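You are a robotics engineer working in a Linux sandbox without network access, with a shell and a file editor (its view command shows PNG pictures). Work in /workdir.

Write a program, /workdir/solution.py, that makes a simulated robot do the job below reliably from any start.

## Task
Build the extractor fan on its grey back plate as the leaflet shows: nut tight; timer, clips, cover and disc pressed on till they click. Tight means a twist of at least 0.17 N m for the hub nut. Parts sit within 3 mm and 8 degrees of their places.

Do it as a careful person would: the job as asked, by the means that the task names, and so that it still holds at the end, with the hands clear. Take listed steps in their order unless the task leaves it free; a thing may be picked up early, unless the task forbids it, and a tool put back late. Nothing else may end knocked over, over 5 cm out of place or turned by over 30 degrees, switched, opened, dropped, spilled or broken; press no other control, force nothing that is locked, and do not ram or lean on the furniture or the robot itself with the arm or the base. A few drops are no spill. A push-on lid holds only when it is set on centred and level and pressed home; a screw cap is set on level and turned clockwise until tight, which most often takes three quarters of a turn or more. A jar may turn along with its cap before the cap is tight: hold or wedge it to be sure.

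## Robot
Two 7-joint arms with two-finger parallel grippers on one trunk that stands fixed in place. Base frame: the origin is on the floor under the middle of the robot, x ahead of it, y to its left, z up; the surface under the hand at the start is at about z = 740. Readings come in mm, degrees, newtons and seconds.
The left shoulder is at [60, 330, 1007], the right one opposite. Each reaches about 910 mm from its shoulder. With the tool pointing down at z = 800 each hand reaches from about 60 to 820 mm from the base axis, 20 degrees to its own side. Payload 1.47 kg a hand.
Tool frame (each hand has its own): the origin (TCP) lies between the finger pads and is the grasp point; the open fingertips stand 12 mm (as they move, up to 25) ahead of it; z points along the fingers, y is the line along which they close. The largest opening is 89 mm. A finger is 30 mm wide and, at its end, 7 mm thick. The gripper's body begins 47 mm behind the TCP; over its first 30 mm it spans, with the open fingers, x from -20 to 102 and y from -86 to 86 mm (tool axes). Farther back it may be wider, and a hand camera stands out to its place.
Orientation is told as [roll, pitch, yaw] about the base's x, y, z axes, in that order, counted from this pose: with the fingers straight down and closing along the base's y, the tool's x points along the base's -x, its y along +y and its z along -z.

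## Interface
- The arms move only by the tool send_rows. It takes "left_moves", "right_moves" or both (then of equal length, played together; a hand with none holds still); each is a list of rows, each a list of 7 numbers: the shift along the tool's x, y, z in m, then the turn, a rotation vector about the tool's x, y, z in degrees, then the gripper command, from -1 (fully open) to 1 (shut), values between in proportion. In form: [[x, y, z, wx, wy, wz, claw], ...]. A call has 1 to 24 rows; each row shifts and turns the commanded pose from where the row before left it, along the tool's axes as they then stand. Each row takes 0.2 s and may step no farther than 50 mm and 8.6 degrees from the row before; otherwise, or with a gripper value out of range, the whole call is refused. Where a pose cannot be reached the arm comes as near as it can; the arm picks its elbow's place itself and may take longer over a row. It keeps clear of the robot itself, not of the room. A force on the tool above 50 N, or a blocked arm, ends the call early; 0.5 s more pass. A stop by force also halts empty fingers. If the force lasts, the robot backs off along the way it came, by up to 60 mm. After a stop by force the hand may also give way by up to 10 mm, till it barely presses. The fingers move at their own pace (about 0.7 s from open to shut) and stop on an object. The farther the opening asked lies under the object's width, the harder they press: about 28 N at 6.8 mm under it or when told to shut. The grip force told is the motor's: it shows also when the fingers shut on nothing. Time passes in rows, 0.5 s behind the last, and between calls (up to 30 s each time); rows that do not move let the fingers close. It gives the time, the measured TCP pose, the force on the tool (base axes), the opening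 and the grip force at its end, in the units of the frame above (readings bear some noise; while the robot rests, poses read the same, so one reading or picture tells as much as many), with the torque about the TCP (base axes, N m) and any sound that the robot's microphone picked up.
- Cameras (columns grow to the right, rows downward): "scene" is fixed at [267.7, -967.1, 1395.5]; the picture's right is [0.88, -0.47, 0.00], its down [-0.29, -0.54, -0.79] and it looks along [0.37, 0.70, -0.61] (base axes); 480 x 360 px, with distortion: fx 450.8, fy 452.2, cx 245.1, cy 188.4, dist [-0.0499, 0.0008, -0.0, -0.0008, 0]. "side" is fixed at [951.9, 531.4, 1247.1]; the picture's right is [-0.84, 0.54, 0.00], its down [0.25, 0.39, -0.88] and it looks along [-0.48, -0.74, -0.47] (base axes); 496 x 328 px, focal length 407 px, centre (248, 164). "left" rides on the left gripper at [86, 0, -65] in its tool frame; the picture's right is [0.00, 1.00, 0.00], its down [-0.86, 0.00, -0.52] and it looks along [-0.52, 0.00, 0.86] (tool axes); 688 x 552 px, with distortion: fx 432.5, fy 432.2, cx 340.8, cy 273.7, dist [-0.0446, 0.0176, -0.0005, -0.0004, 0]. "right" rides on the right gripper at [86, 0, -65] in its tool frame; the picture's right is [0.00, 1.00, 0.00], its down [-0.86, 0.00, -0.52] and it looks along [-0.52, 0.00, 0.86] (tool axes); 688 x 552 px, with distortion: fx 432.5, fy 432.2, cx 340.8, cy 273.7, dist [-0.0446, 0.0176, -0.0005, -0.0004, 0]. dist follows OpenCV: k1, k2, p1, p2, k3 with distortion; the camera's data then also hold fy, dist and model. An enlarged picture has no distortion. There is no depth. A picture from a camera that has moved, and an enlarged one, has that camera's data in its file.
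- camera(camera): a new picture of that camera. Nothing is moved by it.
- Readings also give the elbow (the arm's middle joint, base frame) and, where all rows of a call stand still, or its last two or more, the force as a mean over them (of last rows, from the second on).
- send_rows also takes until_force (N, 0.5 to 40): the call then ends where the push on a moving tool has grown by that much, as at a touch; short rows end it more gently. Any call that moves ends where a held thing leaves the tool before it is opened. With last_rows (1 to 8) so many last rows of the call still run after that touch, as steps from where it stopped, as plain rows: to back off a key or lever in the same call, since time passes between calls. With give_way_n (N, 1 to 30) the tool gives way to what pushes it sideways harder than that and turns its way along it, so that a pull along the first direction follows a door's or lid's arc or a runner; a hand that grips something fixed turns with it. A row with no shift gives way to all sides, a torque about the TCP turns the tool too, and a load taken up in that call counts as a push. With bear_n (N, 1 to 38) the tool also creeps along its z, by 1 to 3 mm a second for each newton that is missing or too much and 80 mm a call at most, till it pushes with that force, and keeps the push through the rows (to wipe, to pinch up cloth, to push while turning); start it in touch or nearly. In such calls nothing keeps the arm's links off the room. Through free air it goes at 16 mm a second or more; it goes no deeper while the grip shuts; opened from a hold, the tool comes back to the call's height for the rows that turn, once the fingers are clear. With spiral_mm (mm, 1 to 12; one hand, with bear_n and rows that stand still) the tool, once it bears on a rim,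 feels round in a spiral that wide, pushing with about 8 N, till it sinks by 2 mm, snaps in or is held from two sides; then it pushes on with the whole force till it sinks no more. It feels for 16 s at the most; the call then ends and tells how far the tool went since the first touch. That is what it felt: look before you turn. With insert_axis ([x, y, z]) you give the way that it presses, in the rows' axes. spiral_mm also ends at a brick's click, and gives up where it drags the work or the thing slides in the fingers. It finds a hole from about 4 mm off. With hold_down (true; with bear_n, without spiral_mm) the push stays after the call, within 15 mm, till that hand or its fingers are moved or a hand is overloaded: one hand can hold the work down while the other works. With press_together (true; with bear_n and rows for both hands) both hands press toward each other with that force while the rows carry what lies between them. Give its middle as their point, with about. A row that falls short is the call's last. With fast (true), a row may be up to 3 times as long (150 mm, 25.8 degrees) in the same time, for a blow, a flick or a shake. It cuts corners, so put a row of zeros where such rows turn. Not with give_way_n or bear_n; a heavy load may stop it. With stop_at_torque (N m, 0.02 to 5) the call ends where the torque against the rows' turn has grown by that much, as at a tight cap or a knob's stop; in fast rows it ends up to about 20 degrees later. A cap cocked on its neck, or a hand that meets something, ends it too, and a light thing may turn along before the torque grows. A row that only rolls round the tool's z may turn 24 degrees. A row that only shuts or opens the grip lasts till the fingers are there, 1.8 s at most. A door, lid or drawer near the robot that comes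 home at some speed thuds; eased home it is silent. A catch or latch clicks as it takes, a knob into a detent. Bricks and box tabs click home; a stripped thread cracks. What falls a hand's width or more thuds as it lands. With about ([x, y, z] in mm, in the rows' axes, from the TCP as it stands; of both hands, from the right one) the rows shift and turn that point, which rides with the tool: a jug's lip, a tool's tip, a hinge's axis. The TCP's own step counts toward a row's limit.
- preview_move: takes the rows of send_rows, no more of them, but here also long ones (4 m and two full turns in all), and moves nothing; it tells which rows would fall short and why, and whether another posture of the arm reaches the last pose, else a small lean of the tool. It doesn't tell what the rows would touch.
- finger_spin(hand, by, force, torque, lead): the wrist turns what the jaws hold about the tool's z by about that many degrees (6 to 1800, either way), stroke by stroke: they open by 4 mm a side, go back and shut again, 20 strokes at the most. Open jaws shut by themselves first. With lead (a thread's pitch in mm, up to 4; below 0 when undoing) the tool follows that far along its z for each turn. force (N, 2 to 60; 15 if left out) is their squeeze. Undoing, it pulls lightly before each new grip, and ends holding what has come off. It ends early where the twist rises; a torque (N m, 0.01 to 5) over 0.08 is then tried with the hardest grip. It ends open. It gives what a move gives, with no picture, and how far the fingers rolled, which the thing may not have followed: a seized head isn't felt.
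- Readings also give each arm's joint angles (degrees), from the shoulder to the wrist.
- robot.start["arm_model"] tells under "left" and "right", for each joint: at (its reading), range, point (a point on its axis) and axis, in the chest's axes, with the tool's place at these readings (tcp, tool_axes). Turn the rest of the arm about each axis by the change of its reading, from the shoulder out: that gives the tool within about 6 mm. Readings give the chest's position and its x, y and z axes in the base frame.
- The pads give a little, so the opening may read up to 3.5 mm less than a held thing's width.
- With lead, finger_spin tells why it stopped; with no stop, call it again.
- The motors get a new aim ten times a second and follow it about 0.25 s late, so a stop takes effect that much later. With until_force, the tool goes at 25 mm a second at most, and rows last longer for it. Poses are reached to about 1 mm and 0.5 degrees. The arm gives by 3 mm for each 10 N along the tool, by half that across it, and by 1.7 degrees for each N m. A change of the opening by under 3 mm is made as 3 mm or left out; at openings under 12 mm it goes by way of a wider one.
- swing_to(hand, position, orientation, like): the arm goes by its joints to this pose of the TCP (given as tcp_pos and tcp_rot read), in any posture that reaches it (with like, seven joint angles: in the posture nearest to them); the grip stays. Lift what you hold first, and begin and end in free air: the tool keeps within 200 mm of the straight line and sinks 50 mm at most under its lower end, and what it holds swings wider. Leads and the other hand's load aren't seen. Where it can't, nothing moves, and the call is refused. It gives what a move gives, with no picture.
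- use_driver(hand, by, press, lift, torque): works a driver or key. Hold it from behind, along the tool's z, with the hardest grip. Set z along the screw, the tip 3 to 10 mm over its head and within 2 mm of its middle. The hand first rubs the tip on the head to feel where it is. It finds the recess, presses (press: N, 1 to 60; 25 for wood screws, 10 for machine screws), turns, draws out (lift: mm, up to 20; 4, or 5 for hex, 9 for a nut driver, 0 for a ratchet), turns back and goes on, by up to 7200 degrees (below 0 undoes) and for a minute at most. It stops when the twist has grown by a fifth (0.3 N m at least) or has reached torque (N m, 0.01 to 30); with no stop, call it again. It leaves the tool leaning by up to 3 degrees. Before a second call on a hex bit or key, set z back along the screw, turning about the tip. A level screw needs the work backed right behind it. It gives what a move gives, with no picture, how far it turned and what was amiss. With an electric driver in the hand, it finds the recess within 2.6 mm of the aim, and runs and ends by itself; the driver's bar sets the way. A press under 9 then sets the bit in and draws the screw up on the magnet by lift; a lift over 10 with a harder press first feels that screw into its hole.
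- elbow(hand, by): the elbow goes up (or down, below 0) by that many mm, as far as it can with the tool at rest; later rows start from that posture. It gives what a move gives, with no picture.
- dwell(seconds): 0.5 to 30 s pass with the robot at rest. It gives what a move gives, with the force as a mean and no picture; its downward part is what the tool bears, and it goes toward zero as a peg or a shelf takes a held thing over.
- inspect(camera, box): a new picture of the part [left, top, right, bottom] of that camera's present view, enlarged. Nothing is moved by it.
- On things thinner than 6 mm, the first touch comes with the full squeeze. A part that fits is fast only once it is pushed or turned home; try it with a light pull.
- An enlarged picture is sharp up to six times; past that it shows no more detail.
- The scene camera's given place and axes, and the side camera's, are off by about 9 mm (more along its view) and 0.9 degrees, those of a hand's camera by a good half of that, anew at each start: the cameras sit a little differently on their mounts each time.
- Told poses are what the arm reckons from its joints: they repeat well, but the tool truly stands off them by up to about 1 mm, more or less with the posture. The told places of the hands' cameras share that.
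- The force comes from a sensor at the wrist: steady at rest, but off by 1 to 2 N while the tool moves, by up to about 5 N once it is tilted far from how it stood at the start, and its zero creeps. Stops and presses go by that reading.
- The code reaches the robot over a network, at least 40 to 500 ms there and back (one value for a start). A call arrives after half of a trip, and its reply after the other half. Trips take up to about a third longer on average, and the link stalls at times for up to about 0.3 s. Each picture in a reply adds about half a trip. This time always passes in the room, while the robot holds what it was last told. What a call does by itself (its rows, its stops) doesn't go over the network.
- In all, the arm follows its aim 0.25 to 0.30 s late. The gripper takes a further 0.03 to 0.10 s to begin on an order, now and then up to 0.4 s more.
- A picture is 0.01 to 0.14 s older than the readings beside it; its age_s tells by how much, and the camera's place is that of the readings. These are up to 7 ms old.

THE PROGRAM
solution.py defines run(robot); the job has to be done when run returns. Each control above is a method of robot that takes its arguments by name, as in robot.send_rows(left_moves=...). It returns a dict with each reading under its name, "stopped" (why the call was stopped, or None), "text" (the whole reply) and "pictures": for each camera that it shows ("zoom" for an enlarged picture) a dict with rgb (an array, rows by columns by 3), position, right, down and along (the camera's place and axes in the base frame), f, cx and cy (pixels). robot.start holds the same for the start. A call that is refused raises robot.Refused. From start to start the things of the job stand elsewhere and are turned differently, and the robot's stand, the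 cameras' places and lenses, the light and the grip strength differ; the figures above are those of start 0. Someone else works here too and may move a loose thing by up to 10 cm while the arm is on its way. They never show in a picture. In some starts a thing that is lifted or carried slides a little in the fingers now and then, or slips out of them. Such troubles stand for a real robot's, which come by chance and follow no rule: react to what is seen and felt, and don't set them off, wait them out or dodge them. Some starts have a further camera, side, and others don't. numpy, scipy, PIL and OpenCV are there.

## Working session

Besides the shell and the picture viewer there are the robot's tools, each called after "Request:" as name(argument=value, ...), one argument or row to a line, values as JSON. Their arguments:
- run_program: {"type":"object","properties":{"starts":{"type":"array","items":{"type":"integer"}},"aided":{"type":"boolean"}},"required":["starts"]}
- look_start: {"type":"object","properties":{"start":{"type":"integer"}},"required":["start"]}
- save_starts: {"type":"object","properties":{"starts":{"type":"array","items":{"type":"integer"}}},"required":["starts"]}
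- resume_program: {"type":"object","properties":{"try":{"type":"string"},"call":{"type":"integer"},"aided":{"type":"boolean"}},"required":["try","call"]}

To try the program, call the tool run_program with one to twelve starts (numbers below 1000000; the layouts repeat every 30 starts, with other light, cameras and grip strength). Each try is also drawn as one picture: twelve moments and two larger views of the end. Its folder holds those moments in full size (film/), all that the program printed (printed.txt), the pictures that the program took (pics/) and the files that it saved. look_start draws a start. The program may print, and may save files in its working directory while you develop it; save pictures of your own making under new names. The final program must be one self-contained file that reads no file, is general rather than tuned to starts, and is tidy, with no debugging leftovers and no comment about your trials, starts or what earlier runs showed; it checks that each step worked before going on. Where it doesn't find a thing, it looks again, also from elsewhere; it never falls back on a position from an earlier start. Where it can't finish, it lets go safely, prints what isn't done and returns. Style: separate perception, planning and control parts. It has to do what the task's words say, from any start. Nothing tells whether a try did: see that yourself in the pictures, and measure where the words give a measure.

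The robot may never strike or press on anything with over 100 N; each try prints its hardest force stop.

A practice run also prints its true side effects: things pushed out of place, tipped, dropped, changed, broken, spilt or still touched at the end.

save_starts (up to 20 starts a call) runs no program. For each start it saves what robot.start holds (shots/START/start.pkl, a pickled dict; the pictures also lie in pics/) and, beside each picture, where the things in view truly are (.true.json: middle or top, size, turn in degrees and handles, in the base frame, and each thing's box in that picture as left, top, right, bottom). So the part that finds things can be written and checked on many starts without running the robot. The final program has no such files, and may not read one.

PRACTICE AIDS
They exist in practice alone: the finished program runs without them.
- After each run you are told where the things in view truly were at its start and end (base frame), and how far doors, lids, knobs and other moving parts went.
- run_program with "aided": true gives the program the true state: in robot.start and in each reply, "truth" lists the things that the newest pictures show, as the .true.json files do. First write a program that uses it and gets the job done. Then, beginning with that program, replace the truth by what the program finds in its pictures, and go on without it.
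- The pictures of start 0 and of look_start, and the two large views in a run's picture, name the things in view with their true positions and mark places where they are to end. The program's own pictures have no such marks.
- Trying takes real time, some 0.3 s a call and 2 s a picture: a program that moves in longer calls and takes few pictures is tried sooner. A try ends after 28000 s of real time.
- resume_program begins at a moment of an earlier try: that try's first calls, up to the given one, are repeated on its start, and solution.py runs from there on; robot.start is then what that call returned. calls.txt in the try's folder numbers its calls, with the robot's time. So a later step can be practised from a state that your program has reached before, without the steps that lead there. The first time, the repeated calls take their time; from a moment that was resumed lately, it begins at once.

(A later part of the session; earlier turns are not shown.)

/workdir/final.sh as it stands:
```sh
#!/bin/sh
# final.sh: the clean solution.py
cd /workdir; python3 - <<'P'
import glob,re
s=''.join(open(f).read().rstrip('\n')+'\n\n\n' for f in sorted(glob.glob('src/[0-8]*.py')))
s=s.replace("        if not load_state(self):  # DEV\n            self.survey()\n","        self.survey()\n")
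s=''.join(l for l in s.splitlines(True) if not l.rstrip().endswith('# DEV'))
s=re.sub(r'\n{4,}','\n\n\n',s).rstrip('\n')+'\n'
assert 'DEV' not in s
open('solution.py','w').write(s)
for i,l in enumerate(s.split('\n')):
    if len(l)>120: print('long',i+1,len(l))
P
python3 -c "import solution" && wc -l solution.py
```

```bash
cd /workdir && ./final.sh && cat src/4_plan.py src/5_control.py
```

```text
1938 solution.py
# ======================================================================================
# Planning
# ======================================================================================

SHOULDERS = {'left': np.array([60.0, 330, 1007]), 'right': np.array([60.0, -330, 1007])}
REST_SPOTS = {'left': (300, 400, 1060), 'right': (300, -440, 1060)}
UPPER_ARM, FOREARM = 298, 351
WRIST_REACH = 636        # from the shoulder, with a little to spare
MOST_ROLL = 150          # of the last joint, from the middle of its range
YAW_STEP = 15
LOOK_HEIGHT = 55         # of the hand over a grasp, to look at the thing
SPARE_GAP = 12           # the fingers open this much wider than a thing to take it
RELEASE_GAP = 8          # and this much wider to let it go
PITCHES = np.arange(-24, 58, 3)   # at which a hand can work on the table; above 0 its camera rises


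@dataclass(eq=False)
class Hold:
    """How the fingers go about a kind of part."""
    widths: tuple           # at which it can be gripped: along its y, then along its x
    tips: float             # the fingertips' height over its foot in the grip
    top: float              # the height at which the fingertips push on it from above
    straddle: float = 0.0   # and their gap for that, to leave out what stands up in its middle
    nip: float = 0.0        # a rubber part is squeezed by no more than this, to stay round


HOLDS = {CAPACITOR: Hold((22,), 19, 40), TIMER: Hold((44, 32), 11.5, 23.5, 14), SHUTTER: Hold((46,), 11, 20, 36),
         MOUNT: Hold((16,), 2.5, 11, 9, 3), MOTOR: Hold((48,), 9, 28, 16), CLIP: Hold((15,), 2.5, 14),
         IMPELLER: Hold((30,), 17.5, 27, 14), NUT: Hold((24.4,), 4, 12, 12), COVER: Hold((44,), 89, 102),
         DISC: Hold((56,), 3.5, 18)}


@dataclass(eq=False)
class Step:
    """One part's place on the plate, the base that takes it, and how it is fixed."""
    kind: Kind
    base: Kind
    seat: np.ndarray
    entry: float           # at this height over its seat it meets its pin or rim
    caught: float          # below this height it is surely on that pin or within that rim
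    rest: float = 0.0      # and down to this height it slides freely
    fixing: str = 'set'


STEPS = ([Step(CAPACITOR, PLATE, upright(*CUP, 4), 14, 9),
          Step(TIMER, PLATE, upright(*FRAME, 4.5), 7.5, 6.8, 4.7, 'click'),
          Step(SHUTTER, PLATE, upright(*SEAT, 4), 7, 4)]
         + [Step(MOUNT, PLATE, upright(*pin, 4), 26, 18) for pin in PINS]
         + [Step(MOTOR, PLATE, upright(0, 0, 15), 15, 9)]
         + [Step(CLIP, PLATE, upright(*pin, 19), 11, 6, 1.8, 'click') for pin in PINS]
         + [Step(IMPELLER, MOTOR, upright(0, 0, 43), 38, 28),
            Step(NUT, MOTOR, upright(0, 0, 70), 11, 9, 7, 'screw'),
            Step(COVER, PLATE, upright(0, 0, 4), 9, 5, 1.6, 'click'),
            Step(DISC, COVER, upright(0, 0, 92), 14, 8, 1.2, 'click')])
PITCH = 1.25             # of the nut's thread
TIGHT = 0.17             # N m


def steps_before(step):
    return STEPS[:STEPS.index(step)]


def assembly(steps):
    """The kind that the plate makes with the parts of these steps on it."""
    shape = Shape().add(PLATE.shape, np.eye(4))
    for step in steps:
        shape.add(step.kind.shape, step.seat)
    covered = any(step.kind is COVER for step in steps)
    return replace(PLATE, shape=shape, face=face(COVER.face.half, COVER.face.top + 4) if covered else PLATE.face)


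def base_of(step):
    """The edges of a step's base, among the solids of all that is fitted before it."""
    shape = Shape().add(PLATE.shape, np.eye(4), step.base is PLATE)
    for earlier in steps_before(step):
        shape.add(earlier.kind.shape, earlier.seat, earlier.kind is step.base)
    return shape


@dataclass
class Grasp:
    """A hand on a thing, and how the thing is to be turned on its seat."""
    side: str
    grip: np.ndarray       # the tool in the thing's frame
    width: float
    turn: float = 0.0
    cost: float = 0.0
    spare: float = SPARE_GAP


def azimuth(side, position):
    return np.degrees(np.arctan2(*(position[:2] - SHOULDERS[side][:2])[::-1]))


def roll_of(side, tool):
    """About where the last joint stands; 0 with the camera on the far side of the hand."""
    return wrap(azimuth(side, tool[:3, 3]) - yaw_of(tool))


def wrist_posture(side, tool):
    """How far the wrist is from the shoulder, and where its three joints stand while the elbow is up."""
    flange = tool[:3, 3] - 247 * tool[:3, 2] - SHOULDERS[side]
    outward = flange - (flange @ tool[:3, 2]) * tool[:3, 2]
    wrist = flange - 76 * outward / norm(outward)
    stretch = norm(wrist)
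    bend = np.arccos(min((FOREARM ** 2 + stretch ** 2 - UPPER_ARM ** 2) / (2 * FOREARM * stretch), 1))
    dip = np.degrees(bend - np.arcsin(wrist[2] / stretch)) + 12.75
    hand = inv(upright(0, 0, 0, azimuth(side, SHOULDERS[side] + wrist)) @ pose(turn=(0, 90 + dip, 0))) @ tool
    return stretch, *np.degrees(np.arctan2([hand[1, 2], norm(hand[:2, 2]), hand[2, 1]], hand[(0, 2, 2), (2, 2, 0)]))


def reaches(side, tool):
    """Whether a hand gets to this pose and over it, short of its joints' ends and without its wrist flipping over."""
    for height in (0, LOOK_HEIGHT + 20):
        stretch, swivel, bend, roll = wrist_posture(side, raised(tool, height))
        if not (110 < stretch < WRIST_REACH and abs(swivel) < 120 and bend > 12 and abs(roll) < 160):
            return False
    other_hand = REST_SPOTS['left' if side == 'right' else 'right']
    return abs(roll_of(side, tool)) <= MOST_ROLL and tool[0, 3] > 150 and norm(tool[:2, 3] - other_hand[:2]) > 190


def repeating(thing, side, tool):
    """How much a hand in this pose would repeat what has failed with a thing; 1 for each very same try."""
    changes = [inv(earlier) @ tool for hand, earlier in thing.failures if hand == side]
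    return sum(np.exp(-(norm(change[:3, 3]) / 15) ** 2 - (norm(turn_of(change)) / 40) ** 2) for change in changes)


def crowding(tool, gap, things):
    """How closely a hand here is beset by the things; infinite if it would touch one."""
    points = carry(tool, hand_points(round(gap)))
    near = [thing for thing in things if apart(thing.place, tool) < 170 + 1.5 * thing.kind.size]
    room = np.array([99.0] + [c for t in near for c in t.kind.shape.clearances(carry(inv(t.place), points))])
    return np.inf if room.min() < 0.5 else (4 * np.maximum(1 - room / 9, 0) ** 3 + np.exp(-room / 25) / 20).sum()


def grip_pose(kind, width, yaw, offset=0.0, tilt=0.0):
    """The tool in a thing's frame, with its x axis at this yaw and the thing this far along the pads."""
    lowest = HOLDS[kind].tips + 13 * np.sin(np.radians(tilt))
    return (upright(0, 0, 0, yaw) @ pose((-offset, 0, lowest)) @ pose(turn=(0, -tilt, 0))
            @ pose(turn=(180, 0, 0)) @ pose((0, 0, -tip_ahead(width))))


def grip_options(kind):
    """The yaws at which a kind can be gripped, with its width there."""
    widths = HOLDS[kind].widths
    if len(widths) == 1:
        return [(yaw, widths[0]) for yaw in range(0, 360, YAW_STEP)]
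    return [(yaw, widths[yaw // 90 % 2]) for yaw in range(0, 360, 90)]


def plan_grasp(side, thing, seat, things, tilt=0):
    """The best way for a hand to take a thing and to set it on a seat; None if there is none."""
    kind, others = thing.kind, [other for other in things if other is not thing]

    def cost_at(place, grip, gap):
        tool = place @ grip
        again = repeating(thing, side, tool)
        if not reaches(side, tool) or place is thing.place and again > 0.3:
            return np.inf
        return crowding(tool, gap, others) + (roll_of(side, tool) / 150) ** 2 / 2 + again

    best = None
    for offset in (-9 * np.sin(np.radians(tilt)) * 2,) if tilt else (0, -5, 5):
        options = [(yaw, width, grip_pose(kind, width, yaw, offset, tilt)) for yaw, width in grip_options(kind)]
        taking = [cost_at(thing.place, grip, width + SPARE_GAP) for _, width, grip in options]
        if min(taking) == np.inf:
            continue
        setting = [cost_at(seat, grip, width + RELEASE_GAP) for _, width, grip in options]
        for (i, (yaw, width, grip)), (j, (seat_yaw, _, _)) in itertools.product(enumerate(options), repeat=2):
            cost = taking[i] + setting[j] + (0 if tilt else abs(offset) / 10)
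            if (seat_yaw - yaw) % (kind.period or YAW_STEP) == 0 and cost < (best.cost if best else np.inf):
                best = Grasp(side, grip, width, seat_yaw - yaw, cost)
    return best


def handy_spots(builder, side, thing, things, table):
    """Free spots where a hand can leave a thing for the builder; the near and roomy ones first."""
    spots, cramps = table.free_spots(thing.kind, [other for other in things if other is not thing])
    leaving, taking = (norm(spots - SHOULDERS[hand][:2], axis=1) for hand in (side, builder))
    costs = norm(spots - thing.place[:2, 3], axis=1) + 10 * (cramps + np.maximum(taking - 600, 0))
    order = np.argsort(costs)
    return spots[order[((np.minimum(leaving, taking) > 280) & (np.maximum(leaving, taking) < 660))[order]]]


def plan_push(side, step, plate):
    """The pose in which the fingertips rest on a part that is on its seat, with the plate at this pose."""
    hold, around = HOLDS[step.kind], [Thing(assembly(steps_before(step)), plate)]
    tools = [plate @ step.seat @ upright(0, 0, hold.top + tip_ahead(hold.straddle), yaw) @ pose(turn=(180, 0, 0))
             for yaw, _ in grip_options(step.kind)]
    return min(tools, key=lambda tool: (not reaches(side, tool),
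                                        crowding(tool, hold.straddle, around) + abs(roll_of(side, tool)) / 150))


def plan_fetch(thing, builder, seat, things, table):
    """A grasp, by either hand, and a free spot on the table from where the builder can bring the thing to a seat."""
    others = [other for other in things if other is not thing]
    for tilt, side in itertools.product((0, 12, 22, 32, 42), sorted(SHOULDERS, key=lambda side: side != builder)):
        for spot in handy_spots(builder, side, thing, things, table)[:16:3]:
            swing = azimuth(side, spot) - azimuth(side, thing.place[:2, 3])
            place = upright(*spot, TABLE_Z, yaw_of(thing.place) + swing)
            grasp = plan_grasp(side, thing, place, things, tilt)
            if grasp and plan_grasp(builder, Thing(thing.kind, place @ upright(0, 0, 0, grasp.turn)), seat, others):
                return grasp, place
    return None, None


def closing_lines(stray):
    """Tool poses from above in which the fingers would close on a part in any pose, with its width there.

    Each has its origin where the pads are to meet the part.
    """
    kind, hold, place = stray.kind, HOLDS[stray.kind], stray.place
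    uphill = np.degrees(np.arctan2(place[2, 1], place[2, 0])) if len(hold.widths) == 1 else 0
    usual, compact = (hold.tips + hold.top) / 2, kind.radius < 30
    lines = [((*heading(uphill + yaw + 90), 0), height, width) for yaw, width in grip_options(kind)
             for height in ((usual, hold.top - usual) if compact else (usual,))]
    lines += [((0, 0, side), hold.top / 2, hold.top) for side in (-1, 1) if compact]
    for line, height, width in lines:
        y = place[:3, :3] @ line
        if abs(y[2]) < 0.4:
            x = np.cross(y, (0, 0, -1)) / norm(y[:2])
            frame = place @ pose((0, 0, height))
            frame[:3, :3] = np.c_[x, y, np.cross(x, y)]
            yield frame, width


def plan_landing(kind, grip, width):
    """How to set down a part so that it comes to stand: a cost, the hand's pitch and its height over the table.

    What leans by less than its tipping angle falls onto its foot. What is upside down is first laid on its side.
    """
    ups = np.c_[np.sin(np.radians(PITCHES)), 0 * PITCHES, -np.cos(np.radians(PITCHES))]
    held = inv(grip)
    sole = (carry(held, kind.shape.hull) @ ups.T).min(axis=0)
    drop = np.maximum(sole - (hand_points(round(width)) @ ups.T).min(axis=0) + 1, 0)
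    lean, tipping = np.arccos(np.clip(ups @ held[:3, 2], -1, 1)), np.arctan2(min(kind.body.half), kind.middle[2])
    overturned = np.maximum(lean - np.pi / 2, 0) / (np.pi / 2 - tipping)
    costs = 3 * np.minimum(lean / tipping, 1.5) ** 2 + 3 * overturned ** 2 + drop / 5 + abs(PITCHES) / 200
    best = costs.argmin()
    return costs[best], PITCHES[best], drop[best] - sole[best]


def rescue_cost(stray, tool, width, spare, others):
    """How closely the hand is beset in taking a stray part here; infinite if it would touch anything."""
    gaps = round(width), round(width + spare)
    if min(carry(tool, hand_points(gap))[:, 2].min() for gap in gaps) < TABLE_Z + 1.5:
        return np.inf
    cost = crowding(tool, gaps[1], others)
    if cost == np.inf or crowding(tool, gaps[0], others) == np.inf:
        return np.inf
    coming = np.vstack([carry(inv(stray.place) @ raised(tool, z), hand_points(gaps[1])) for z in (0, 12, 25, 45)])
    return cost if all(solid.distance(coming).min() > 1 for solid in stray.kind.shape.solids) else np.inf


def rescue_grasps(stray, others, sides):
    """The best few ways to take a part that lies or leans anywhere, each with its landing."""
    options, grasps = [], []
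    for (frame, width), pitch in itertools.product(closing_lines(stray), (-24, -12, 0, 12, 24, 36)):
        pitched = frame @ pose(turn=(0, pitch, 0))
        for offset, depth in itertools.product((-12, -6, 0, 6, 12), (10, 6.5, 4)):
            tool = pitched @ pose((-offset, 0, depth - tip_ahead(width)))
            cost, *landing = plan_landing(stray.kind, inv(stray.place) @ tool, width)
            cost += 3 * abs(frame[2, 1]) + (10 - depth) / 8 + abs(offset) / 20 + abs(pitch) / 60
            options += [(cost + (SPARE_GAP - spare) / 8, tool, width, spare, landing) for spare in (SPARE_GAP, 6)]
    for cost, tool, width, spare, landing in sorted(options, key=lambda option: option[0]):
        able = [side for side in sides if reaches(side, tool)]
        cost += rescue_cost(stray, tool, width, spare, others) if able else np.inf
        if cost < np.inf:
            grasps += [(Grasp(side, inv(stray.place) @ tool, width, 0, cost + 3 * repeating(stray, side, tool), spare),
                        landing) for side in able]
        if len(grasps) > 60:
            break
    return sorted(grasps, key=lambda grasp: grasp[0].cost)


def plan_rescue(stray, builder, others, table):
    """A grasp on a stray part, by either hand, and the pose over a free spot in which to let it go."""
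    for grasp, (pitch, height) in rescue_grasps(stray, others, sorted(SHOULDERS, key=lambda side: side != builder)):
        way = np.copysign(1, roll_of(grasp.side, stray.place @ grasp.grip))
        spots = handy_spots(builder, grasp.side, stray, others, table)[:40]
        for spot, roll in itertools.product(spots, (90, 110) if pitch > 9 else (0, 45, 90)):
            tool = tool_pose((*spot, TABLE_Z + height), (0, pitch, azimuth(grasp.side, spot) + 180 - way * roll))
            tool[:2, 3] -= (tool @ inv(grasp.grip))[:2, 3] - spot
            if reaches(grasp.side, tool) and crowding(tool, grasp.width + RELEASE_GAP, others) < 1.5:
                return grasp, tool @ inv(grasp.grip)
    return None, None


def straight(start, end, step, turn_step=6.0):
    """Poses along the straight way from one pose to another."""
    turn = turn_of(inv(start) @ end)
    count = int(max(norm(end[:3, 3] - start[:3, 3]) / step, norm(turn) / turn_step)) + 1
    return [pose((end[:3, 3] - start[:3, 3]) * k / count) @ start @ pose(turn=turn * k / count)
            for k in range(1, count + 1)]


def plan_route(side, start, end, points, things):
    """Poses that take a hand (points: its outside and its load) over the things, no higher than need be."""
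    rolls = roll_of(side, start), roll_of(side, end)
    tilts = [upright(0, 0, 0, -yaw_of(tool))[:3, :3] @ tool[:3, :3] for tool in (start, end)]
    bend = Rotation.from_matrix(tilts[0].T @ tilts[1]).as_rotvec(degrees=True)

    def between(share):
        position = start[:3, 3] + share * (end[:3, 3] - start[:3, 3])
        tool = upright(*position, azimuth(side, position) - rolls[0] - share * (rolls[1] - rolls[0]))
        tool[:3, :3] = tool[:3, :3] @ tilts[0]
        return tool @ pose(turn=share * bend)

    swing = abs(rolls[1] - rolls[0]) + abs(azimuth(side, end[:3, 3]) - azimuth(side, start[:3, 3])) + norm(bend)
    shares = np.linspace(0, 1, int(max(norm(end[:3, 3] - start[:3, 3]) / 32, swing / 7)) + 2)
    tools = [between(share) for share in shares]
    level = -np.inf
    for tool in tools + [between(share) for share in (shares[1:] + shares[:-1]) / 2]:
        outside = carry(tool, points)
        rise = max([TABLE_Z + 20 - outside[:, 2].min()]
                   + [t.kind.shape.rise_needed(carry(inv(t.place), outside), 16) for t in things
                      if apart(t.place, tool) < 190 + 1.5 * t.kind.size])
        if rise > 0:
            level = max(level, tool[2, 3] + rise)
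    lifts = [max(0.0, level - tool[2, 3]) for tool in (start, end)]
    corners = [start] + [raised(tool, np.interp(share, (0, 1), lifts)) for tool, share in zip(tools, shares)] + [end]
    route = straight(corners[0], corners[1], 30) + corners[1:2] * int(lifts[0] > 1)
    for first, second in zip(corners[1:-2], corners[2:-1]):
        route += straight(first, second, 45, 8.4)
    return route + corners[-2:-1] * int(lifts[1] > 1) + straight(corners[-2], end, 25)


# ======================================================================================
# Control
# ======================================================================================

GIVE_UPWARD, GIVE_OUTWARD = 0.45, 0.15   # how far the arm gives for each newton of a downward push
GIVE_SIDEWAYS = 0.15                     # and for each newton from the side
MOST_PUSH = 47


class Trouble(Exception):
    """A step didn't go as planned."""


class Stuck(Exception):
    """The job can't go on."""


@contextmanager
def trying(thing, side, tool):
    """Notes the hand and its pose with a thing if there is trouble, so that another way is tried next."""
    try:
        yield
    except Trouble:
        thing.failures.append((side, tool))
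        raise


class Arm:
    """One arm: its moves, its grip and its camera."""

    def __init__(self, robot, side):
        self.robot, self.side, self.mount, self.calibrated = robot, side, NOMINAL_MOUNT, False
        self.opening = OPEN_GAP   # that is asked of the fingers
        self.load = None       # the thing in the fingers
        self.grip = None       # its pose in the tool frame
        self.width = 0.0       # and its width between the pads
        self.aim = np.eye(4)   # the commanded pose, as far as it can be told
        self.origin = None     # where it was taken from
        self.clicked = False   # whether something has clicked home, and has not popped out again
        self.read(robot.start)

    @property
    def holding(self):
        return self.squeeze > 1.2 and abs(self.gap - self.width + 1.5) < 3.5

    @property
    def roll(self):
        return roll_of(self.side, self.aim)

    @property
    def wound(self):
        """Whether the first and third joints have crept against each other, or the wrist has flipped over."""
        return abs(self.joints[2]) > 60 or self.joints[5] < 0 or abs(self.joints[4]) > 130

    def read(self, reply, straining=False):
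        """Takes in a reply. Unless the arm strains against something, its aim is about where it stands."""
        self.tool = tool_pose(reply[f'{self.side}_tcp_pos'], reply[f'{self.side}_tcp_rot'])
        self.gap, self.squeeze = reply[f'{self.side}_finger_gap'], reply[f'{self.side}_grip_force']
        self.joints = reply[f'{self.side}_joint angles']
        self.force, self.twist = np.array(reply[f'{self.side}_force']), reply[f'{self.side}_wrist_torque'][2]
        for sound in re.findall(r'snap|click|pop', reply['text'].partition('heard:')[2]):
            self.clicked = sound != 'pop'
        if reply['stopped'] or not straining:
            lag = inv(self.aim) @ self.tool
            share = 0.3 if norm(lag[:3, 3]) < 1.5 and norm(turn_of(lag)) < 1 and not reply['stopped'] else 1.0
            self.aim = self.aim @ pose(share * lag[:3, 3], share * turn_of(lag))
        if self.load:
            self.load.place = self.tool @ self.grip
        self.reply = reply  # DEV
        trace(self, reply)  # DEV
        return reply['stopped']

    def call(self, control, **arguments):
        try:
            return getattr(self.robot, control)(**arguments)
        except self.robot.Refused as refusal:
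            raise Trouble(f'the robot refused a call: {refusal}') from refusal

    def wait(self, seconds):
        self.read(self.call('dwell', seconds=seconds))

    def follow(self, poses, straining=False, **options):
        """Goes through the poses, a row for each. Gives the reason if it is stopped on the way."""
        for first in range(0, len(poses), 24):
            some = poses[first:first + 24]
            steps = [inv(a) @ b for a, b in zip([poses[first - 1] if first else self.aim] + some, some)]
            claw = np.clip((44.6 - self.opening) / 44.3, -1, 1)
            rows = np.round([[*step[:3, 3] / 1000, *turn_of(step), claw] for step in steps], 7).tolist()
            self.aim = some[-1]
            stopped = self.read(self.call('send_rows', **{f'{self.side}_moves': rows}, **options), straining)
            if self.load and not self.holding:
                self.check_grip()
            if stopped:
                return stopped
        return None

    def check_grip(self):
        """Lets the fingers settle. What has slipped is gone, or hangs from them by a thinner part."""
        self.wait(1)
        if not self.holding:
            thing, thing.lost = self.load, True
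            if self.gap > 4 and self.squeeze > 1.2:
                self.grip, self.width = pose((0, 0, 25)) @ self.grip, self.gap + 1.5
            else:
                self.load, thing.place = None, upright(*thing.place[:3, 3], yaw_of(thing.place))
            raise Trouble(f'the {thing.kind.name} has slipped from the fingers')

    def go(self, target, step=20, **options):
        return self.follow(straight(self.aim, target, step), **options)

    def stay(self, rows, **options):
        return self.follow([self.aim] * rows, **options)

    def settle(self, target, tolerance, points=((0, 0, 20),)):
        """Goes to a pose nearby, till points that ride with the tool are where they should be."""
        for _ in range(4):
            self.follow(straight(self.aim, target, 15) + [target])
            if norm((carry(self.tool, points) - carry(target, points))[:, :2], axis=1).max() < tolerance:
                return

    def lean(self, force, drift=(0, 0), rows=1):
        """Pushes straight down by this much more. Under a push the arm gives way upward and outward."""
        level = np.add(drift, GIVE_OUTWARD * force * heading(azimuth(self.side, self.tool[:3, 3])))
        return self.follow([pose((*-level, -GIVE_UPWARD * force)) @ self.aim] * rows, straining=True)

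    def press(self, travel):
        """Pushes down harder and harder till it clicks, over this way at most, and eases off. Gives the lowest z."""
        touching, start, idle = self.aim, self.tool[:3, 3], self.force
        for _ in range(14):
            moved, force = self.tool[:3, 3] - start, self.force - idle
            if self.clicked or norm(force) > MOST_PUSH - 1.5 or -moved[2] > travel:
                break
            if self.lean(min(8, MOST_PUSH - norm(force)), 0.7 * (moved - GIVE_SIDEWAYS * force)[:2], 3):
                break
        lowest = self.tool[2, 3]
        self.go(touching, 8, straining=True)
        return lowest

    def turn(self, by, pace=24, **options):
        """Rolls the tool about its own axis, clockwise as seen from behind, by so much a row."""
        count = int(abs(by) / pace) + 1
        return self.follow([self.aim @ pose(turn=(0, 0, by * (k + 1) / count)) for k in range(count)], **options)

    def twist_home(self, enough):
        """Twists what the fingers hold, pressing so that the work stays put. Gives the greatest twist."""
        self.lean(8)
        twists = []
        while len(twists) < 5 and max(twists, default=0) < enough:
            self.turn(5, straining=True)
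            twists.append(self.twist)
        return max(twists)

    def set_gap(self, gap):
        self.opening = gap

    def move_fingers(self, gap):
        """Opens or shuts the fingers, and waits for them if they are late."""
        self.set_gap(gap)
        self.stay(2)
        if self.gap < gap - 2.5 or self.gap > gap + 2 and self.squeeze < 1.2:
            self.wait(1)

    def swing(self, position, pitch=0):
        """Goes by the joints to a position, with the elbow up and the camera on the far side."""
        bearing = float(azimuth(self.side, np.array(position))) * (1 if self.side == 'right' else -1)
        self.read(self.call('swing_to', hand=self.side, position=list(position), orientation=[0, pitch, 180],
                            like=[bearing, -10, 0, 125, 0, 55 - pitch, bearing]))

    def look(self):
        self.wait(0.5)
        picture = self.call('camera', camera=self.side)['pictures'][self.side]
        return View(picture, self.tool, self.gap, self.mount)

    def enlarge(self, box):
        picture = self.call('inspect', camera=self.side, box=[int(edge) for edge in box])['pictures']['zoom']
        return View(picture, self.tool, self.gap, self.mount)

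    def close_up(self, view, points):
        """An enlarged picture of the part of a view that holds these points."""
        pixels = np.clip(view.project(points)[0], 0, view.size)
        half = np.minimum(max(np.ptp(pixels, axis=0) / 2 / view.size) + 0.04, 0.5) * np.array(view.size)
        middle = np.clip((pixels.min(axis=0) + pixels.max(axis=0)) / 2, half, view.size - half)
        enlarged = self.enlarge([*(middle - half), *(middle + half)])
        enlarged.wood = view.wood
        return enlarged

    def calibrate(self):
        """Finds how the camera sits on the hand. The fingers have to be open, before a light ground."""
        self.mount = NOMINAL_MOUNT
        whole = self.look()
        mount, support = find_mount(whole, [self.enlarge((0, 330, 276, 552)), self.enlarge((412, 330, 688, 552))])
        self.mount, self.calibrated = mount, support > 0.85
        log('calibrate', self.side, support, six(inv(NOMINAL_MOUNT) @ mount))  # DEV
```

```bash
cd /workdir && cat src/1_geometry.py src/2_shapes.py src/9_dev.py
```

```text
"""Builds the extractor fan on its back plate, as the leaflet shows.

The file has five parts: geometry, the shapes of the things, perception, planning, control.
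The job itself comes last. Lengths are in mm, angles in degrees, and a pose is a 4 x 4 matrix.
"""
import itertools
import re
from contextlib import contextmanager, suppress
from dataclasses import dataclass, field, replace
from functools import cached_property, lru_cache

import cv2
import numpy as np
from numpy.linalg import inv, norm
from scipy.spatial.transform import Rotation

# ======================================================================================
# Geometry
# ======================================================================================

TABLE_Z = 740.0
FINGERS_DOWN = np.diag([-1.0, 1.0, -1.0])


def pose(position=(0, 0, 0), turn=(0, 0, 0)):
    """The pose with this position and rotation vector."""
    matrix = np.eye(4)
    matrix[:3, :3] = Rotation.from_rotvec(turn, degrees=True).as_matrix()
    matrix[:3, 3] = position
    return matrix


def upright(x, y, z, yaw=0.0):
    return pose((x, y, z), (0, 0, yaw))


def tool_pose(position, roll_pitch_yaw):
    """The pose of a tool, from the figures that the robot tells."""
    matrix = pose(position)
    matrix[:3, :3] = Rotation.from_euler('xyz', roll_pitch_yaw, degrees=True).as_matrix() @ FINGERS_DOWN
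    return matrix


def raised(matrix, height):
    return pose((0, 0, height)) @ matrix


def turn_of(matrix):
    return Rotation.from_matrix(matrix[:3, :3]).as_rotvec(degrees=True)


def yaw_of(matrix):
    return np.degrees(np.arctan2(matrix[1, 0], matrix[0, 0]))


def lean_of(matrix):
    """The angle between a pose's z axis and straight up."""
    return np.degrees(np.arccos(np.clip(matrix[2, 2], -1, 1)))


def carry(matrix, points):
    return np.asarray(points, float) @ matrix[:3, :3].T + matrix[:3, 3]


def wrap(angle, period=360.0):
    return (angle + period / 2) % period - period / 2


def heading(angle):
    return np.array([np.cos(np.radians(angle)), np.sin(np.radians(angle))])


def apart(first, second):
    """The level distance between two poses."""
    return norm(first[:2, 3] - second[:2, 3])


@dataclass
class Solid:
    """An upright box (half: its two half widths) or tube (half: its radius)."""
    at: tuple
    half: tuple
    bottom: float
    top: float
    bore: float = 0.0

    def level_distance(self, points):
        offset = points[..., :2] - self.at
        if len(self.half) == 1:
            return norm(offset, axis=-1) - self.half[0]
        beyond = np.abs(offset) - self.half
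        return norm(np.maximum(beyond, 0), axis=-1) + np.minimum(beyond.max(axis=-1), 0)

    def distance(self, points):
        """How far the points lie outside the solid; below 0 within it."""
        beyond = np.maximum(points[..., 2] - self.top, self.bottom - points[..., 2])
        hollow = self.bore - norm(points[..., :2] - self.at, axis=-1) if self.bore else -np.inf
        return np.maximum(np.maximum(self.level_distance(points), beyond), hollow)

    def hides(self, points, ways, lengths):
        """Which rays, from points along unit ways for these lengths, pass through the solid."""
        skin = 0.15
        offset = points[:, :2] - self.at

        def slab(start, way, low, high):
            ends = (np.array([[low + skin], [high - skin]]) - start) / np.where(abs(way) < 1e-9, 1e-9, way)
            return ends.min(axis=0), ends.max(axis=0)

        def circle(radius):
            a = (ways[:, :2] ** 2).sum(axis=1) + 1e-12
            b = (offset * ways[:, :2]).sum(axis=1)
            root = np.sqrt(np.maximum(b * b - a * ((offset ** 2).sum(axis=1) - radius ** 2), 0))
            return (-b - root) / a, (-b + root) / a

        def inside(*spans):
            spans += (slab(points[:, 2], ways[:, 2], self.bottom, self.top), (0 * lengths, lengths))
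            return np.maximum(np.min([s[1] for s in spans], axis=0) - np.max([s[0] for s in spans], axis=0), 0)

        if len(self.half) == 2:
            return inside(*(slab(offset[:, k], ways[:, k], -self.half[k], self.half[k]) for k in (0, 1))) > 0.2
        hollow = inside(circle(self.bore + skin)) if self.bore else 0
        return inside(circle(self.half[0] - skin)) - hollow > 0.2


class Shape:
    """The edges that a thing shows in pictures and the solids that it fills, in its own frame."""

    def __init__(self):
        self.points, self.tangents = np.zeros((0, 3)), np.zeros((0, 3))
        self.walls, self.solids = [], []

    def _edge(self, points, tangents):
        self.points = np.vstack([self.points, points])
        self.tangents = np.vstack([self.tangents, tangents])
        return self

    def ring(self, radius, z, at=(0, 0)):
        count = int(np.clip(4 * radius, 14, 56))
        cos, sin = heading(np.arange(count) * 360 / count)
        return self._edge(np.c_[at[0] + radius * cos, at[1] + radius * sin, 0 * cos + z], np.c_[-sin, cos, 0 * cos])

    def line(self, start, end, count=None):
        way = np.subtract(end, start, dtype=float)
        count = count or int(np.clip(norm(way) / 2.5, 4, 24))
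        shares = np.linspace(0.08, 0.92, count)[:, None]
        return self._edge(start + way * shares, way / norm(way) + 0 * shares)

    def rectangle(self, half, z, at=(0, 0)):
        corners = [(at[0] + i * half[0], at[1] + j * half[1], z) for i, j in ((1, 1), (-1, 1), (-1, -1), (1, -1))]
        for k in range(4):
            self.line(corners[k - 1], corners[k])
        return self

    def tube(self, radius, bottom, top, at=(0, 0), bore=0.0, outlined=True):
        self.solids.append(Solid(at, (radius,), bottom, top, bore))
        if outlined:
            self.walls.append(self.solids[-1])
        return self

    def box(self, half, bottom, top, at=(0, 0)):
        self.solids.append(Solid(at, half, bottom, top))
        return self

    def fence(self, half, thickness, bottom, top, at=(0, 0)):
        """Four thin walls round a rectangle."""
        t = thickness / 2
        for side in (-1, 1):
            self.box((t, half[1]), bottom, top, (at[0] + side * (half[0] - t), at[1]))
            self.box((half[0], t), bottom, top, (at[0], at[1] + side * (half[1] - t)))
        return self

    def add(self, other, place, outlined=True):
        """Takes in another shape that stands upright, and square to this one if it has boxes."""
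        def moved(solids):
            return [replace(solid, at=tuple(carry(place, (*solid.at, 0))[:2]), bottom=solid.bottom + place[2, 3],
                            top=solid.top + place[2, 3]) for solid in solids]

        self.solids += moved(other.solids)
        if outlined:
            self.walls += moved(other.walls)
            self._edge(carry(place, other.points), other.tangents @ place[:3, :3].T)
        return self

    def edges_from(self, eye):
        """All edge points and their tangents, with the outlines of round walls as this eye sees them."""
        points, tangents = [self.points], [self.tangents]
        for wall in self.walls:
            offset = eye[:2] - wall.at
            towards = np.degrees(np.arctan2(offset[1], offset[0]))
            aside = np.degrees(np.arccos(wall.half[0] / max(norm(offset), wall.half[0])))
            count = int(np.clip((wall.top - wall.bottom) / 2, 3, 18))
            heights = wall.bottom + (wall.top - wall.bottom) * np.linspace(0.12, 0.88, count)
            for side in (-1, 1):
                spot = wall.at + wall.half[0] * heading(towards + side * aside)
                points.append(np.c_[np.tile(spot, (count, 1)), heights])
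                tangents.append(np.tile([0.0, 0.0, 1.0], (count, 1)))
        return np.vstack(points), np.vstack(tangents)

    def hides(self, points, eye):
        lengths = norm(eye - points, axis=1)
        ways = (eye - points) / lengths[:, None]
        hidden = np.zeros(len(points), bool)
        for solid in self.solids:
            hidden |= solid.hides(points, ways, lengths)
        return hidden

    def clearances(self, points):
        """How far the points stay from each solid, beside or above it."""
        return [np.maximum(solid.level_distance(points), points[..., 2] - solid.top).min() for solid in self.solids]

    def rise_needed(self, points, margin):
        """How far the points have to rise to be this far above every solid that they come this near."""
        return max(np.max(solid.top + margin - points[:, 2], where=solid.level_distance(points) < margin,
                          initial=-np.inf) for solid in self.solids)

    @cached_property
    def soles(self):
        """Points round the foot of each solid."""
        ways = heading(np.arange(0, 360, 7.5)).T
        rims = [(solid, ways * solid.half[0] if len(solid.half) == 1 else np.clip(1.5 * ways, -1, 1) * solid.half)
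                for solid in self.solids]
        return np.vstack([np.c_[rim + solid.at, np.full(len(rim), solid.bottom)] for solid, rim in rims])

    @cached_property
    def hull(self):
        """Points that enclose the thing, whichever way it is turned."""
        return np.vstack([self.soles, self.points])


# ======================================================================================
# The shapes of the things
# ======================================================================================

OPEN_GAP = 88.8
PIN_ANGLES = (0, 120, 240)
PINS = [tuple(40 * heading(angle)) for angle in PIN_ANGLES]
SEAT, CUP, FRAME = (-62, 0), (68, 50), (70, -45)


def tip_ahead(gap):
    """How far the fingertips stand ahead of the TCP at this opening."""
    return np.interp(gap, (0, 18, 31, 45, 56, 67, OPEN_GAP), (24.7, 25.3, 24.9, 23.6, 22.1, 19.7, 12.2))


def finger_outline():
    """The edges along which a hand's camera sees its own open fingers against the background."""
    shape = Shape()
    for side in (-1, 1):
        pad, back = side * 44.73, side * 51.74
        shape.line((-10, pad, 11.07), (9, pad, 11.07), 20).line((-15.42, pad, 5), (-15.42, pad, -21), 20)
        shape.line((15.37, back, 7), (15.37, back, -5), 20)
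        shape.line((13.6, side * 47.2, 11.75), (13.6, side * 50.7, 11.75), 12)
    return shape


def finger_solids(gap):
    shape, tip = Shape(), tip_ahead(gap)
    for side in (-1, 1):
        shape.box((16, 4.3), tip - 40, tip + 0.5, (0, side * (gap / 2 + 3.6)))
        shape.box((8.5, 4), tip - 40, tip - 7, (0, side * (gap / 2 + 10)))
        shape.box((14, 20), tip - 70, tip - 36, (0, side * (gap / 2 + 19)))
    return shape


@lru_cache(maxsize=None)
def hand_points(gap):
    """Points all over the outside of a hand, in its tool frame."""
    tip, inner = tip_ahead(gap), gap / 2
    halves = [((-15.4, 15.4), (inner, inner + 7.4), (tip - 38, tip), 4.5),
              ((-7.5, 7.5), (inner + 7.4, inner + 13.2), (tip - 38, tip - 8), 6),
              ((-14, 14), (inner, inner + 19), (tip - 54, tip - 38), 10),
              ((-9, 9), (inner + 19, inner + 33), (tip - 60, tip - 46), 14),
              ((-9, 9), (inner + 33, min(inner + 53, 89)), (tip - 75, tip - 55), 10),
              ((-22, 22), (0, 53), (-80, -45), 11),
              ((-41, 41), (0, 56), (-260, -80), 20),
              ((-59, -32), (0, 20), (-122, -75), 14),
              ((36, 76), (0, 10), (-125, -80), 14),
              ((72, 114), (0, 16), (-100, -59), 11)]
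    points = []
    for *sides, spacing in halves:
        box = np.array(list(itertools.product(*(np.linspace(a, b, int(np.ceil((b - a) / spacing)) + 1)
                                                for a, b in sides))))
        points.append(box[((box == box.min(axis=0)) | (box == box.max(axis=0))).any(axis=1)])
    return np.vstack(points + [half * (1, -1, 1) for half in points])


def plate_shape():
    shape = Shape().box((100, 85), 0, 4).fence((96, 81), 2, 4, 12.4).fence((19, 25), 2.5, 4, 12, FRAME)
    shape.rectangle((95.9, 80.9), 12.4).rectangle((94, 79), 12.4).rectangle((93.5, 78.5), 4)
    shape.ring(27, 11.1, SEAT).ring(24.45, 11.1, SEAT).ring(23.45, 10, SEAT).tube(27, 4, 11, SEAT, 24, False)
    shape.ring(15, 17.9, CUP).ring(12.17, 17.9, CUP).ring(11.47, 16.85, CUP).tube(15, 4, 17.8, CUP, 11.9)
    shape.rectangle((4, 16), 4.06, FRAME).rectangle((19, 25), 12, FRAME).rectangle((100, 85), 4)
    for pin in PINS:
        shape.ring(1.76, 30, pin).tube(2.94, 4, 27.5, pin)
    return shape


def drum(radius, height, shoulder=None, crown=None):
    """An upright cylinder; above the height of a shoulder it narrows to the radius of its crown."""
    shape = Shape().ring(radius, 0).ring(radius, shoulder or height).tube(radius, 0, shoulder or height)
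    return shape.ring(crown, height).tube(crown, 0, height, outlined=False) if crown else shape


def block(half, height):
    shape = Shape().box(half, 0, height).rectangle(half, height).rectangle(half, 0)
    for x, y in itertools.product((-half[0], half[0]), (-half[1], half[1])):
        shape.line((x, y, 0), (x, y, height))
    return shape


def shutter_shape():
    shape = Shape().ring(23, 0).ring(20, 0).ring(23, 20).ring(20, 20).tube(23, 0, 20, bore=20)
    shape.tube(23, 0, 8, outlined=False)
    return shape.line((-19, 1.1, 12), (19, 1.1, 12)).line((-19, -1.1, 12), (19, -1.1, 12))


def motor_shape():
    shape = drum(24, 28, 26, 22).ring(24, 8.9).ring(24, 16.5).tube(3.9, 28, 65).ring(2.9, 66)
    for angle, ear in zip(PIN_ANGLES, PINS):
        shape.ring(8.5, 2.9, ear).ring(3.6, 2.9, ear).tube(8.5, 0, 2.9, ear, outlined=False)
        shape.tube(6, 0, 2.9, tuple(29 * heading(angle)), outlined=False)
    return shape


def impeller_shape():
    return Shape().ring(15, 27).ring(4.4, 27).tube(15, 0, 27).tube(50, 0, 16, outlined=False)


def cover_shape():
    shape = block((100, 85), 86.7)
    for slot, side, lip in itertools.product(range(-7, 8), (-1, 1), (-2.15, 2.15)):
        shape.line((24 * side, 10.57 * slot + lip, 86.5), (70 * side, 10.57 * slot + lip, 86.5), 3)
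    for slot, x in itertools.product(range(-7, 8), (-72, 72)):
        shape.line((x, 10.57 * slot - 0.5, 87), (x, 10.57 * slot + 0.5, 87), 1)
    return shape.ring(22, 100.4).ring(20.6, 102).ring(22, 87).tube(22, 87, 100.4).tube(20.6, 87, 102, outlined=False)


def leaflet_shape():
    """A board that leans back from its foot, which lies along the x axis."""
    shape = Shape().line((-210, 0, 2), (210, 0, 2), 48)
    for x in (-210, 210):
        shape.line((x, 0, 2), (x, 87, 162))
    for step in range(1, 14):
        depth = 195 - 144 * (step - 1) / 13
        shape.box((210, depth / 2), 0, 265 * step / 13, (0, 197 - depth / 2))
    return shape


# A colour runs from its matt to its glossy hue, and over a range of brightness. Hues are the logarithms
# of red and of blue over green, the brightness is that of green; all are counted from the table's wood.
WOOD = ((0.0, 0.0), (0.0, 0.0), (-1.0, 0.4))
GREY = ((-0.26, 0.40), (-0.17, 0.27), (-0.7, 1.0))
BLACK = ((-0.22, 0.38), (-0.06, 0.14), (-2.2, -0.65))
ORANGE = ((0.35, -0.48), (0.15, 0.06), (-0.9, 0.5))
YELLOW = ((-0.04, -0.70), (-0.12, -0.16), (-0.3, 0.7))
BRASS = ((0.11, -0.55), (-0.12, -0.22), (-1.0, 0.9))
BLUE = ((-0.66, 0.86), (-0.36, 0.60), (-1.0, 0.3))
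TEAL = ((-1.12, 0.32), (-0.60, 0.30), (-0.9, 0.6))


@dataclass(eq=False)
class Kind:
    """What is known of one kind of thing beforehand."""
    name: str
    shape: Shape
    colour: tuple
    face: Solid              # the coloured face that shows from above
    count: int = 1
    period: float = 0.0      # it looks the same after a turn by this much; 0 for a round thing
    hollow: bool = False     # it is open below, so that other things may reach into it
    lettering: tuple = ()    # the heights between which its side is printed on
    mouth: float = 0.0       # the radius to which its bore is countersunk at the foot

    @property
    def size(self):
        return norm(self.face.half)

    @property
    def radius(self):
        return norm(self.shape.soles[:, :2], axis=1).max()

    @property
    def body(self):
        return self.shape.solids[0]

    @property
    def middle(self):
        return np.array([0, 0, self.body.top / 2])

    @property
    def bulk(self):
        """How far the body reaches from its middle."""
        return norm((*self.body.half, self.body.top / 2))

    @cached_property
    def plain(self):
        """The shape without its small features; for a round body, without all that isn't round."""
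        if len(self.body.half) == 2:
            return block(self.body.half, self.body.top)
        shape, whole = Shape(), self.shape
        ringed = abs((whole.points * whole.tangents).sum(axis=1)) < 1e-6
        shape.points, shape.tangents = whole.points[ringed], whole.tangents[ringed]
        shape.solids, shape.walls = [solid for solid in whole.solids if not any(solid.at)], whole.walls
        return shape

    def yaws(self, step):
        return np.arange(0, self.period, step) if self.period else [0.0]


def face(half, z, bore=0.0):
    return Solid((0, 0), half, z, z, bore)


PLATE = Kind('back plate', plate_shape(), GREY, face((100, 85), 9), period=360)
COVER = Kind('cover', cover_shape(), GREY, face((100, 85), 87), period=180, hollow=True)
LEAFLET = Kind('leaflet', leaflet_shape(), GREY, Solid((0, 25), (210, 25), 4, 4), period=360)
CAPACITOR = Kind('capacitor', drum(11, 40, 39, 10), YELLOW, face((10.5,), 40), lettering=(20.5, 30))
TIMER = Kind('timer', block((16, 22), 23.5).ring(5, 24), BLUE, face((16, 22), 24, 5), period=180)
SHUTTER = Kind('shutter', shutter_shape(), GREY, face((23,), 20), period=180)
MOUNT = Kind('mount', drum(7.95, 11).ring(3.4, 11).ring(4.4, 0), BLACK, face((8,), 11), count=3, mouth=4.4)
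MOTOR = Kind('motor', motor_shape(), GREY, face((23,), 27), period=120)
CLIP = Kind('clip', drum(7.5, 14, 12, 6.8).ring(3.2, 0).ring(4.5, 0), ORANGE, face((7,), 13), count=3, mouth=4.5)
IMPELLER = Kind('impeller', impeller_shape(), TEAL, face((15,), 27, 4.4))
NUT = Kind('nut', drum(12.3, 12).ring(4.2, 12).ring(5.3, 0), BRASS, face((12,), 12, 4.2), mouth=5.3)
DISC = Kind('disc', drum(28, 18, 15, 26).ring(23, 0), GREY, face((27,), 17), hollow=True)
KINDS = (PLATE, COVER, LEAFLET, CAPACITOR, TIMER, SHUTTER, MOUNT, MOTOR, CLIP, IMPELLER, NUT, DISC)


@dataclass(eq=False)
class Thing:
    kind: Kind
    place: np.ndarray
    score: float = 1.0
    lost: bool = False       # its place is no longer known
    awry: bool = False       # it didn't look right in its place
    failures: list = field(default_factory=list)   # the hands and tool poses that had no luck with it

    @property
    def middle(self):
        return carry(self.place, self.kind.middle)




# DEV-BEGIN
import pickle, re
np.set_printoptions(suppress=True, precision=2, linewidth=200)
_n = [0, 0]
def six(T): return np.r_[T[:3, 3], turn_of(T)]
def log(*a):
    with open('log.txt', 'a') as f: print(*[round(float(x), 2) if isinstance(x, (float, np.floating)) else x for x in a], file=f)
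def trace(arm, r):
    s = arm.side
    extra = [l for l in r['text'].split('\n') if l and not re.match(r'(time|left_|right_|chest|(left|right) joints allow)', l)]
    log('   .', r['time'], s[0], np.array(r[s + '_tcp_pos']), np.array(r[s + '_tcp_rot']), 'F', np.array(r[s + '_force']), 'T', r[s + '_wrist_torque'][2], 'g', r[s + '_finger_gap'], r[s + '_grip_force'], 'j', np.array(r[s + '_joint angles']).round().astype(int), *extra)
def keep(name, views, things, others):
    _n[0] += 1
    ims = []
    for v in views:
        im = v.rgb[..., ::-1].copy()
        for t in things:
            for u in v.edges(t.kind.shape, t.place, others)[1]: cv2.circle(im, (int(u[0] * 16), int(u[1] * 16)), 18, (0, 255, 0), -1, cv2.LINE_AA, 4)
        ims.append(cv2.copyMakeBorder(im, 0, 600 - im.shape[0], 0, 0, 0)[:560])
    cv2.imwrite(f'k{_n[0]:03d}_{name}_{things[0].kind.name.split()[-1] if things else ""}.jpg', np.hstack(ims) if len(ims) != 8 else np.vstack([np.hstack(ims[:4]), np.hstack(ims[4:])]))
    pickle.dump(([(cv2.imencode('.jpg', v.rgb, [1, 97, cv2.IMWRITE_JPEG_SAMPLING_FACTOR, cv2.IMWRITE_JPEG_SAMPLING_FACTOR_444])[1], v.focal, v.centre, v.tool, v.gap, v.camera) for v in views], [(t.kind.name, t.place) for t in things], [(t.kind.name, t.place) for t in others], _n[1]), open(f'k{_n[0]:03d}.pkl', 'wb'))
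    log('keep', _n[0], name)
class Counted:
    def __init__(self, robot): self._r = robot; self.n = 0; self.drop = None
    def __getattr__(self, k):
        v = getattr(self._r, k)
        if k in ('start', 'Refused'): return v
        def f(*a, **kw):
            key = [x for x in kw if x.endswith('_moves')]
            if self.drop is not None and key and len(kw[key[0]]) > 3:
                rows = kw[key[0]]; i = min(len(rows) - 1, int(self.drop[0] * len(rows)))
                rows = [list(x) for x in rows[:i + 3]]
                for x in rows[i:]: x[6] = float(np.clip((44.6 - self.drop[1] - 4) / 44.3, -1, 1))
                kw[key[0]] = rows; log('DROP at row', i); self.drop = None
            r = v(*a, **kw); self.n += 1; self.last = r; return r
        return f
def save_state(job, tag):
    _n[1] = len(job.done)
    ix = {id(t): i for i, t in enumerate(job.things)}; n = job.builder.robot.n
    d = dict(n=n, origin={s: a.origin for s, a in job.arms.items()}, things=[(t.kind.name, t.place) for t in job.things], room=np.minimum(job.table.inset, 250).astype(np.uint8), builder=job.builder.side, done=len(job.done),
             arms={s: (a.mount, a.opening, a.aim, ix.get(id(a.load)), a.grip, a.width) for s, a in job.arms.items()})
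    pickle.dump(d, open(f's_{tag}.pkl' if not isinstance(tag, int) else f's_{tag}_{n}.pkl', 'wb')); log('state', tag, n)
def load_state(job):
    import base64, zlib
    if 'RESUME' not in globals(): return False
    d = pickle.loads(zlib.decompress(base64.b64decode(RESUME))); K = {k.name: k for k in KINDS}
    job.things = [Thing(K[n], p) for n, p in d['things']]; job.table = Table.__new__(Table); job.table.inset = job.table.inset_of((d['room'] > 0).astype(np.uint8)); job.builder = job.arms[d['builder']]
    job.builder.robot.n = d['n']
    for s, (m, c, aim, l, g, *w) in d['arms'].items():
        a = job.arms[s]; a.mount, a.opening, a.aim, a.load, a.grip, a.width = m, c if w else 44.6 - 44.3 * c, aim, None if l is None else job.things[l], g, w[0] if w else 0
    for a in job.arms.values(): a.origin = d.get('origin', {}).get(a.side)
    if 'fitted' in d:
        job.things = [t for i, t in enumerate(job.things) if i not in [f[1] for f in d['fitted']]]; d['done'] = len(d['fitted'])
    _n[1] = d['done']; job.done = STEPS[:d['done']]; job.work = [t for t in job.things if t.kind is PLATE][0]; job.work.kind = assembly(job.done)
    return True
# DEV-END
```

Request:
run_program(
  starts=[200,201],
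)

```text
start 200: the program ran to its end; ended at 821 s after 499 calls; force stops 0; side effects: none; picture: runs/052_start200/film.png
truly, at the start (base frame, mm): fan back plate middle [526.0, -165.0, 755.0], turned -13.0 degrees; motor mount middle [256.0, 343.0, 745.0], turned -135.0 degrees; motor mount middle [377.0, 116.0, 745.0], turned 18.0 degrees; motor mount middle [329.0, 244.0, 745.0], turned 45.0 degrees; fan motor middle [573.0, 98.0, 773.0], turned 18.0 degrees; impeller middle [676.0, 248.0, 753.0], turned 162.0 degrees; draught shutter middle [484.0, 287.0, 750.0], turned 103.0 degrees; capacitor middle [341.0, 187.0, 760.0], turned -45.0 degrees; push clip middle [268.0, -15.0, 747.0], turned 138.0 degrees; push clip middle [392.0, 401.0, 747.0], turned -150.0 degrees; push clip middle [411.0, 14.0, 747.0], turned 63.0 degrees; hub nut middle [321.0, 72.0, 746.0], turned 72.0 degrees; timer module middle [339.0, -58.0, 752.0], turned 23.0 degrees; grille cover middle [397.0, -393.0, 791.0], turned -2.0 degrees; trim disc middle [329.0, -250.0, 749.0], turned -96.0 degrees; leaflet middle [780.0, -169.0, 873.0], turned -96.0 degrees
truly, at the end (base frame, mm): fan back plate middle [530.0, -162.0, 755.0], turned -13.0 degrees; motor mount middle [569.0, -171.0, 749.0], turned 49.0 degrees; fan motor middle [540.0, -164.0, 788.0], turned -14.0 degrees; impeller middle [530.0, -160.0, 796.0], turned 103.0 degrees; draught shutter middle [470.0, -147.0, 754.0], turned -13.0 degrees; capacitor middle [608.0, -129.0, 764.0], turned -75.0 degrees; push clip middle [518.0, -123.0, 766.0], turned -176.0 degrees; push clip middle [569.0, -171.0, 766.0], turned 5.0 degrees; hub nut middle [530.0, -161.0, 816.0], turned 22.0 degrees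; timer module middle [587.0, -222.0, 756.0], turned -13.0 degrees; grille cover middle [530.0, -162.0, 795.0], turned -13.0 degrees; trim disc middle [530.0, -162.0, 840.0], turned -64.0 degrees

start 201: the program ran to its end; ended at 1156 s after 613 calls; force stops 0; side effects: none; picture: runs/052_start201/film.png
truly, at the start (base frame, mm): fan back plate middle [614.0, -234.0, 755.0], turned 130.0 degrees; motor mount middle [485.0, 320.0, 745.0], turned 177.0 degrees; motor mount middle [510.0, 241.0, 745.0], turned 106.0 degrees; motor mount middle [583.0, -38.0, 745.0], turned 84.0 degrees; fan motor middle [407.0, -181.0, 773.0], turned 65.0 degrees; impeller middle [675.0, 113.0, 753.0], turned 126.0 degrees; draught shutter middle [505.0, 51.0, 750.0], turned 73.0 degrees; capacitor middle [367.0, 52.0, 760.0], turned 89.0 degrees; push clip middle [562.0, 213.0, 747.0], turned -22.0 degrees; push clip middle [407.0, 19.0, 747.0], turned 134.0 degrees; push clip middle [652.0, -75.0, 747.0], turned 121.0 degrees; hub nut middle [628.0, 269.0, 746.0], turned 95.0 degrees; timer module middle [424.0, -47.0, 752.0], turned -41.0 degrees; grille cover middle [601.0, -526.0, 791.0], turned -168.0 degrees; trim disc middle [398.0, -365.0, 749.0], turned 71.0 degrees
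truly, at the end (base frame, mm): fan back plate middle [618.0, -233.0, 755.0], turned 129.0 degrees; motor mount middle [603.0, -271.0, 749.0], turned -14.0 degrees; fan motor middle [628.0, -232.0, 788.0], turned 8.0 degrees; impeller middle [618.0, -234.0, 796.0], turned -37.0 degrees; draught shutter middle [658.0, -281.0, 754.0], turned -50.0 degrees; capacitor middle [536.0, -213.0, 764.0], turned 56.0 degrees; push clip middle [604.0, -271.0, 766.0], turned 158.0 degrees; push clip middle [592.0, -202.0, 766.0], turned 22.0 degrees; hub nut middle [618.0, -233.0, 816.0], turned 27.0 degrees; timer module middle [608.0, -151.0, 756.0], turned -50.0 degrees; grille cover middle [618.0, -233.0, 795.0], turned -51.0 degrees; trim disc middle [618.0, -233.0, 840.0], turned 95.0 degrees
```

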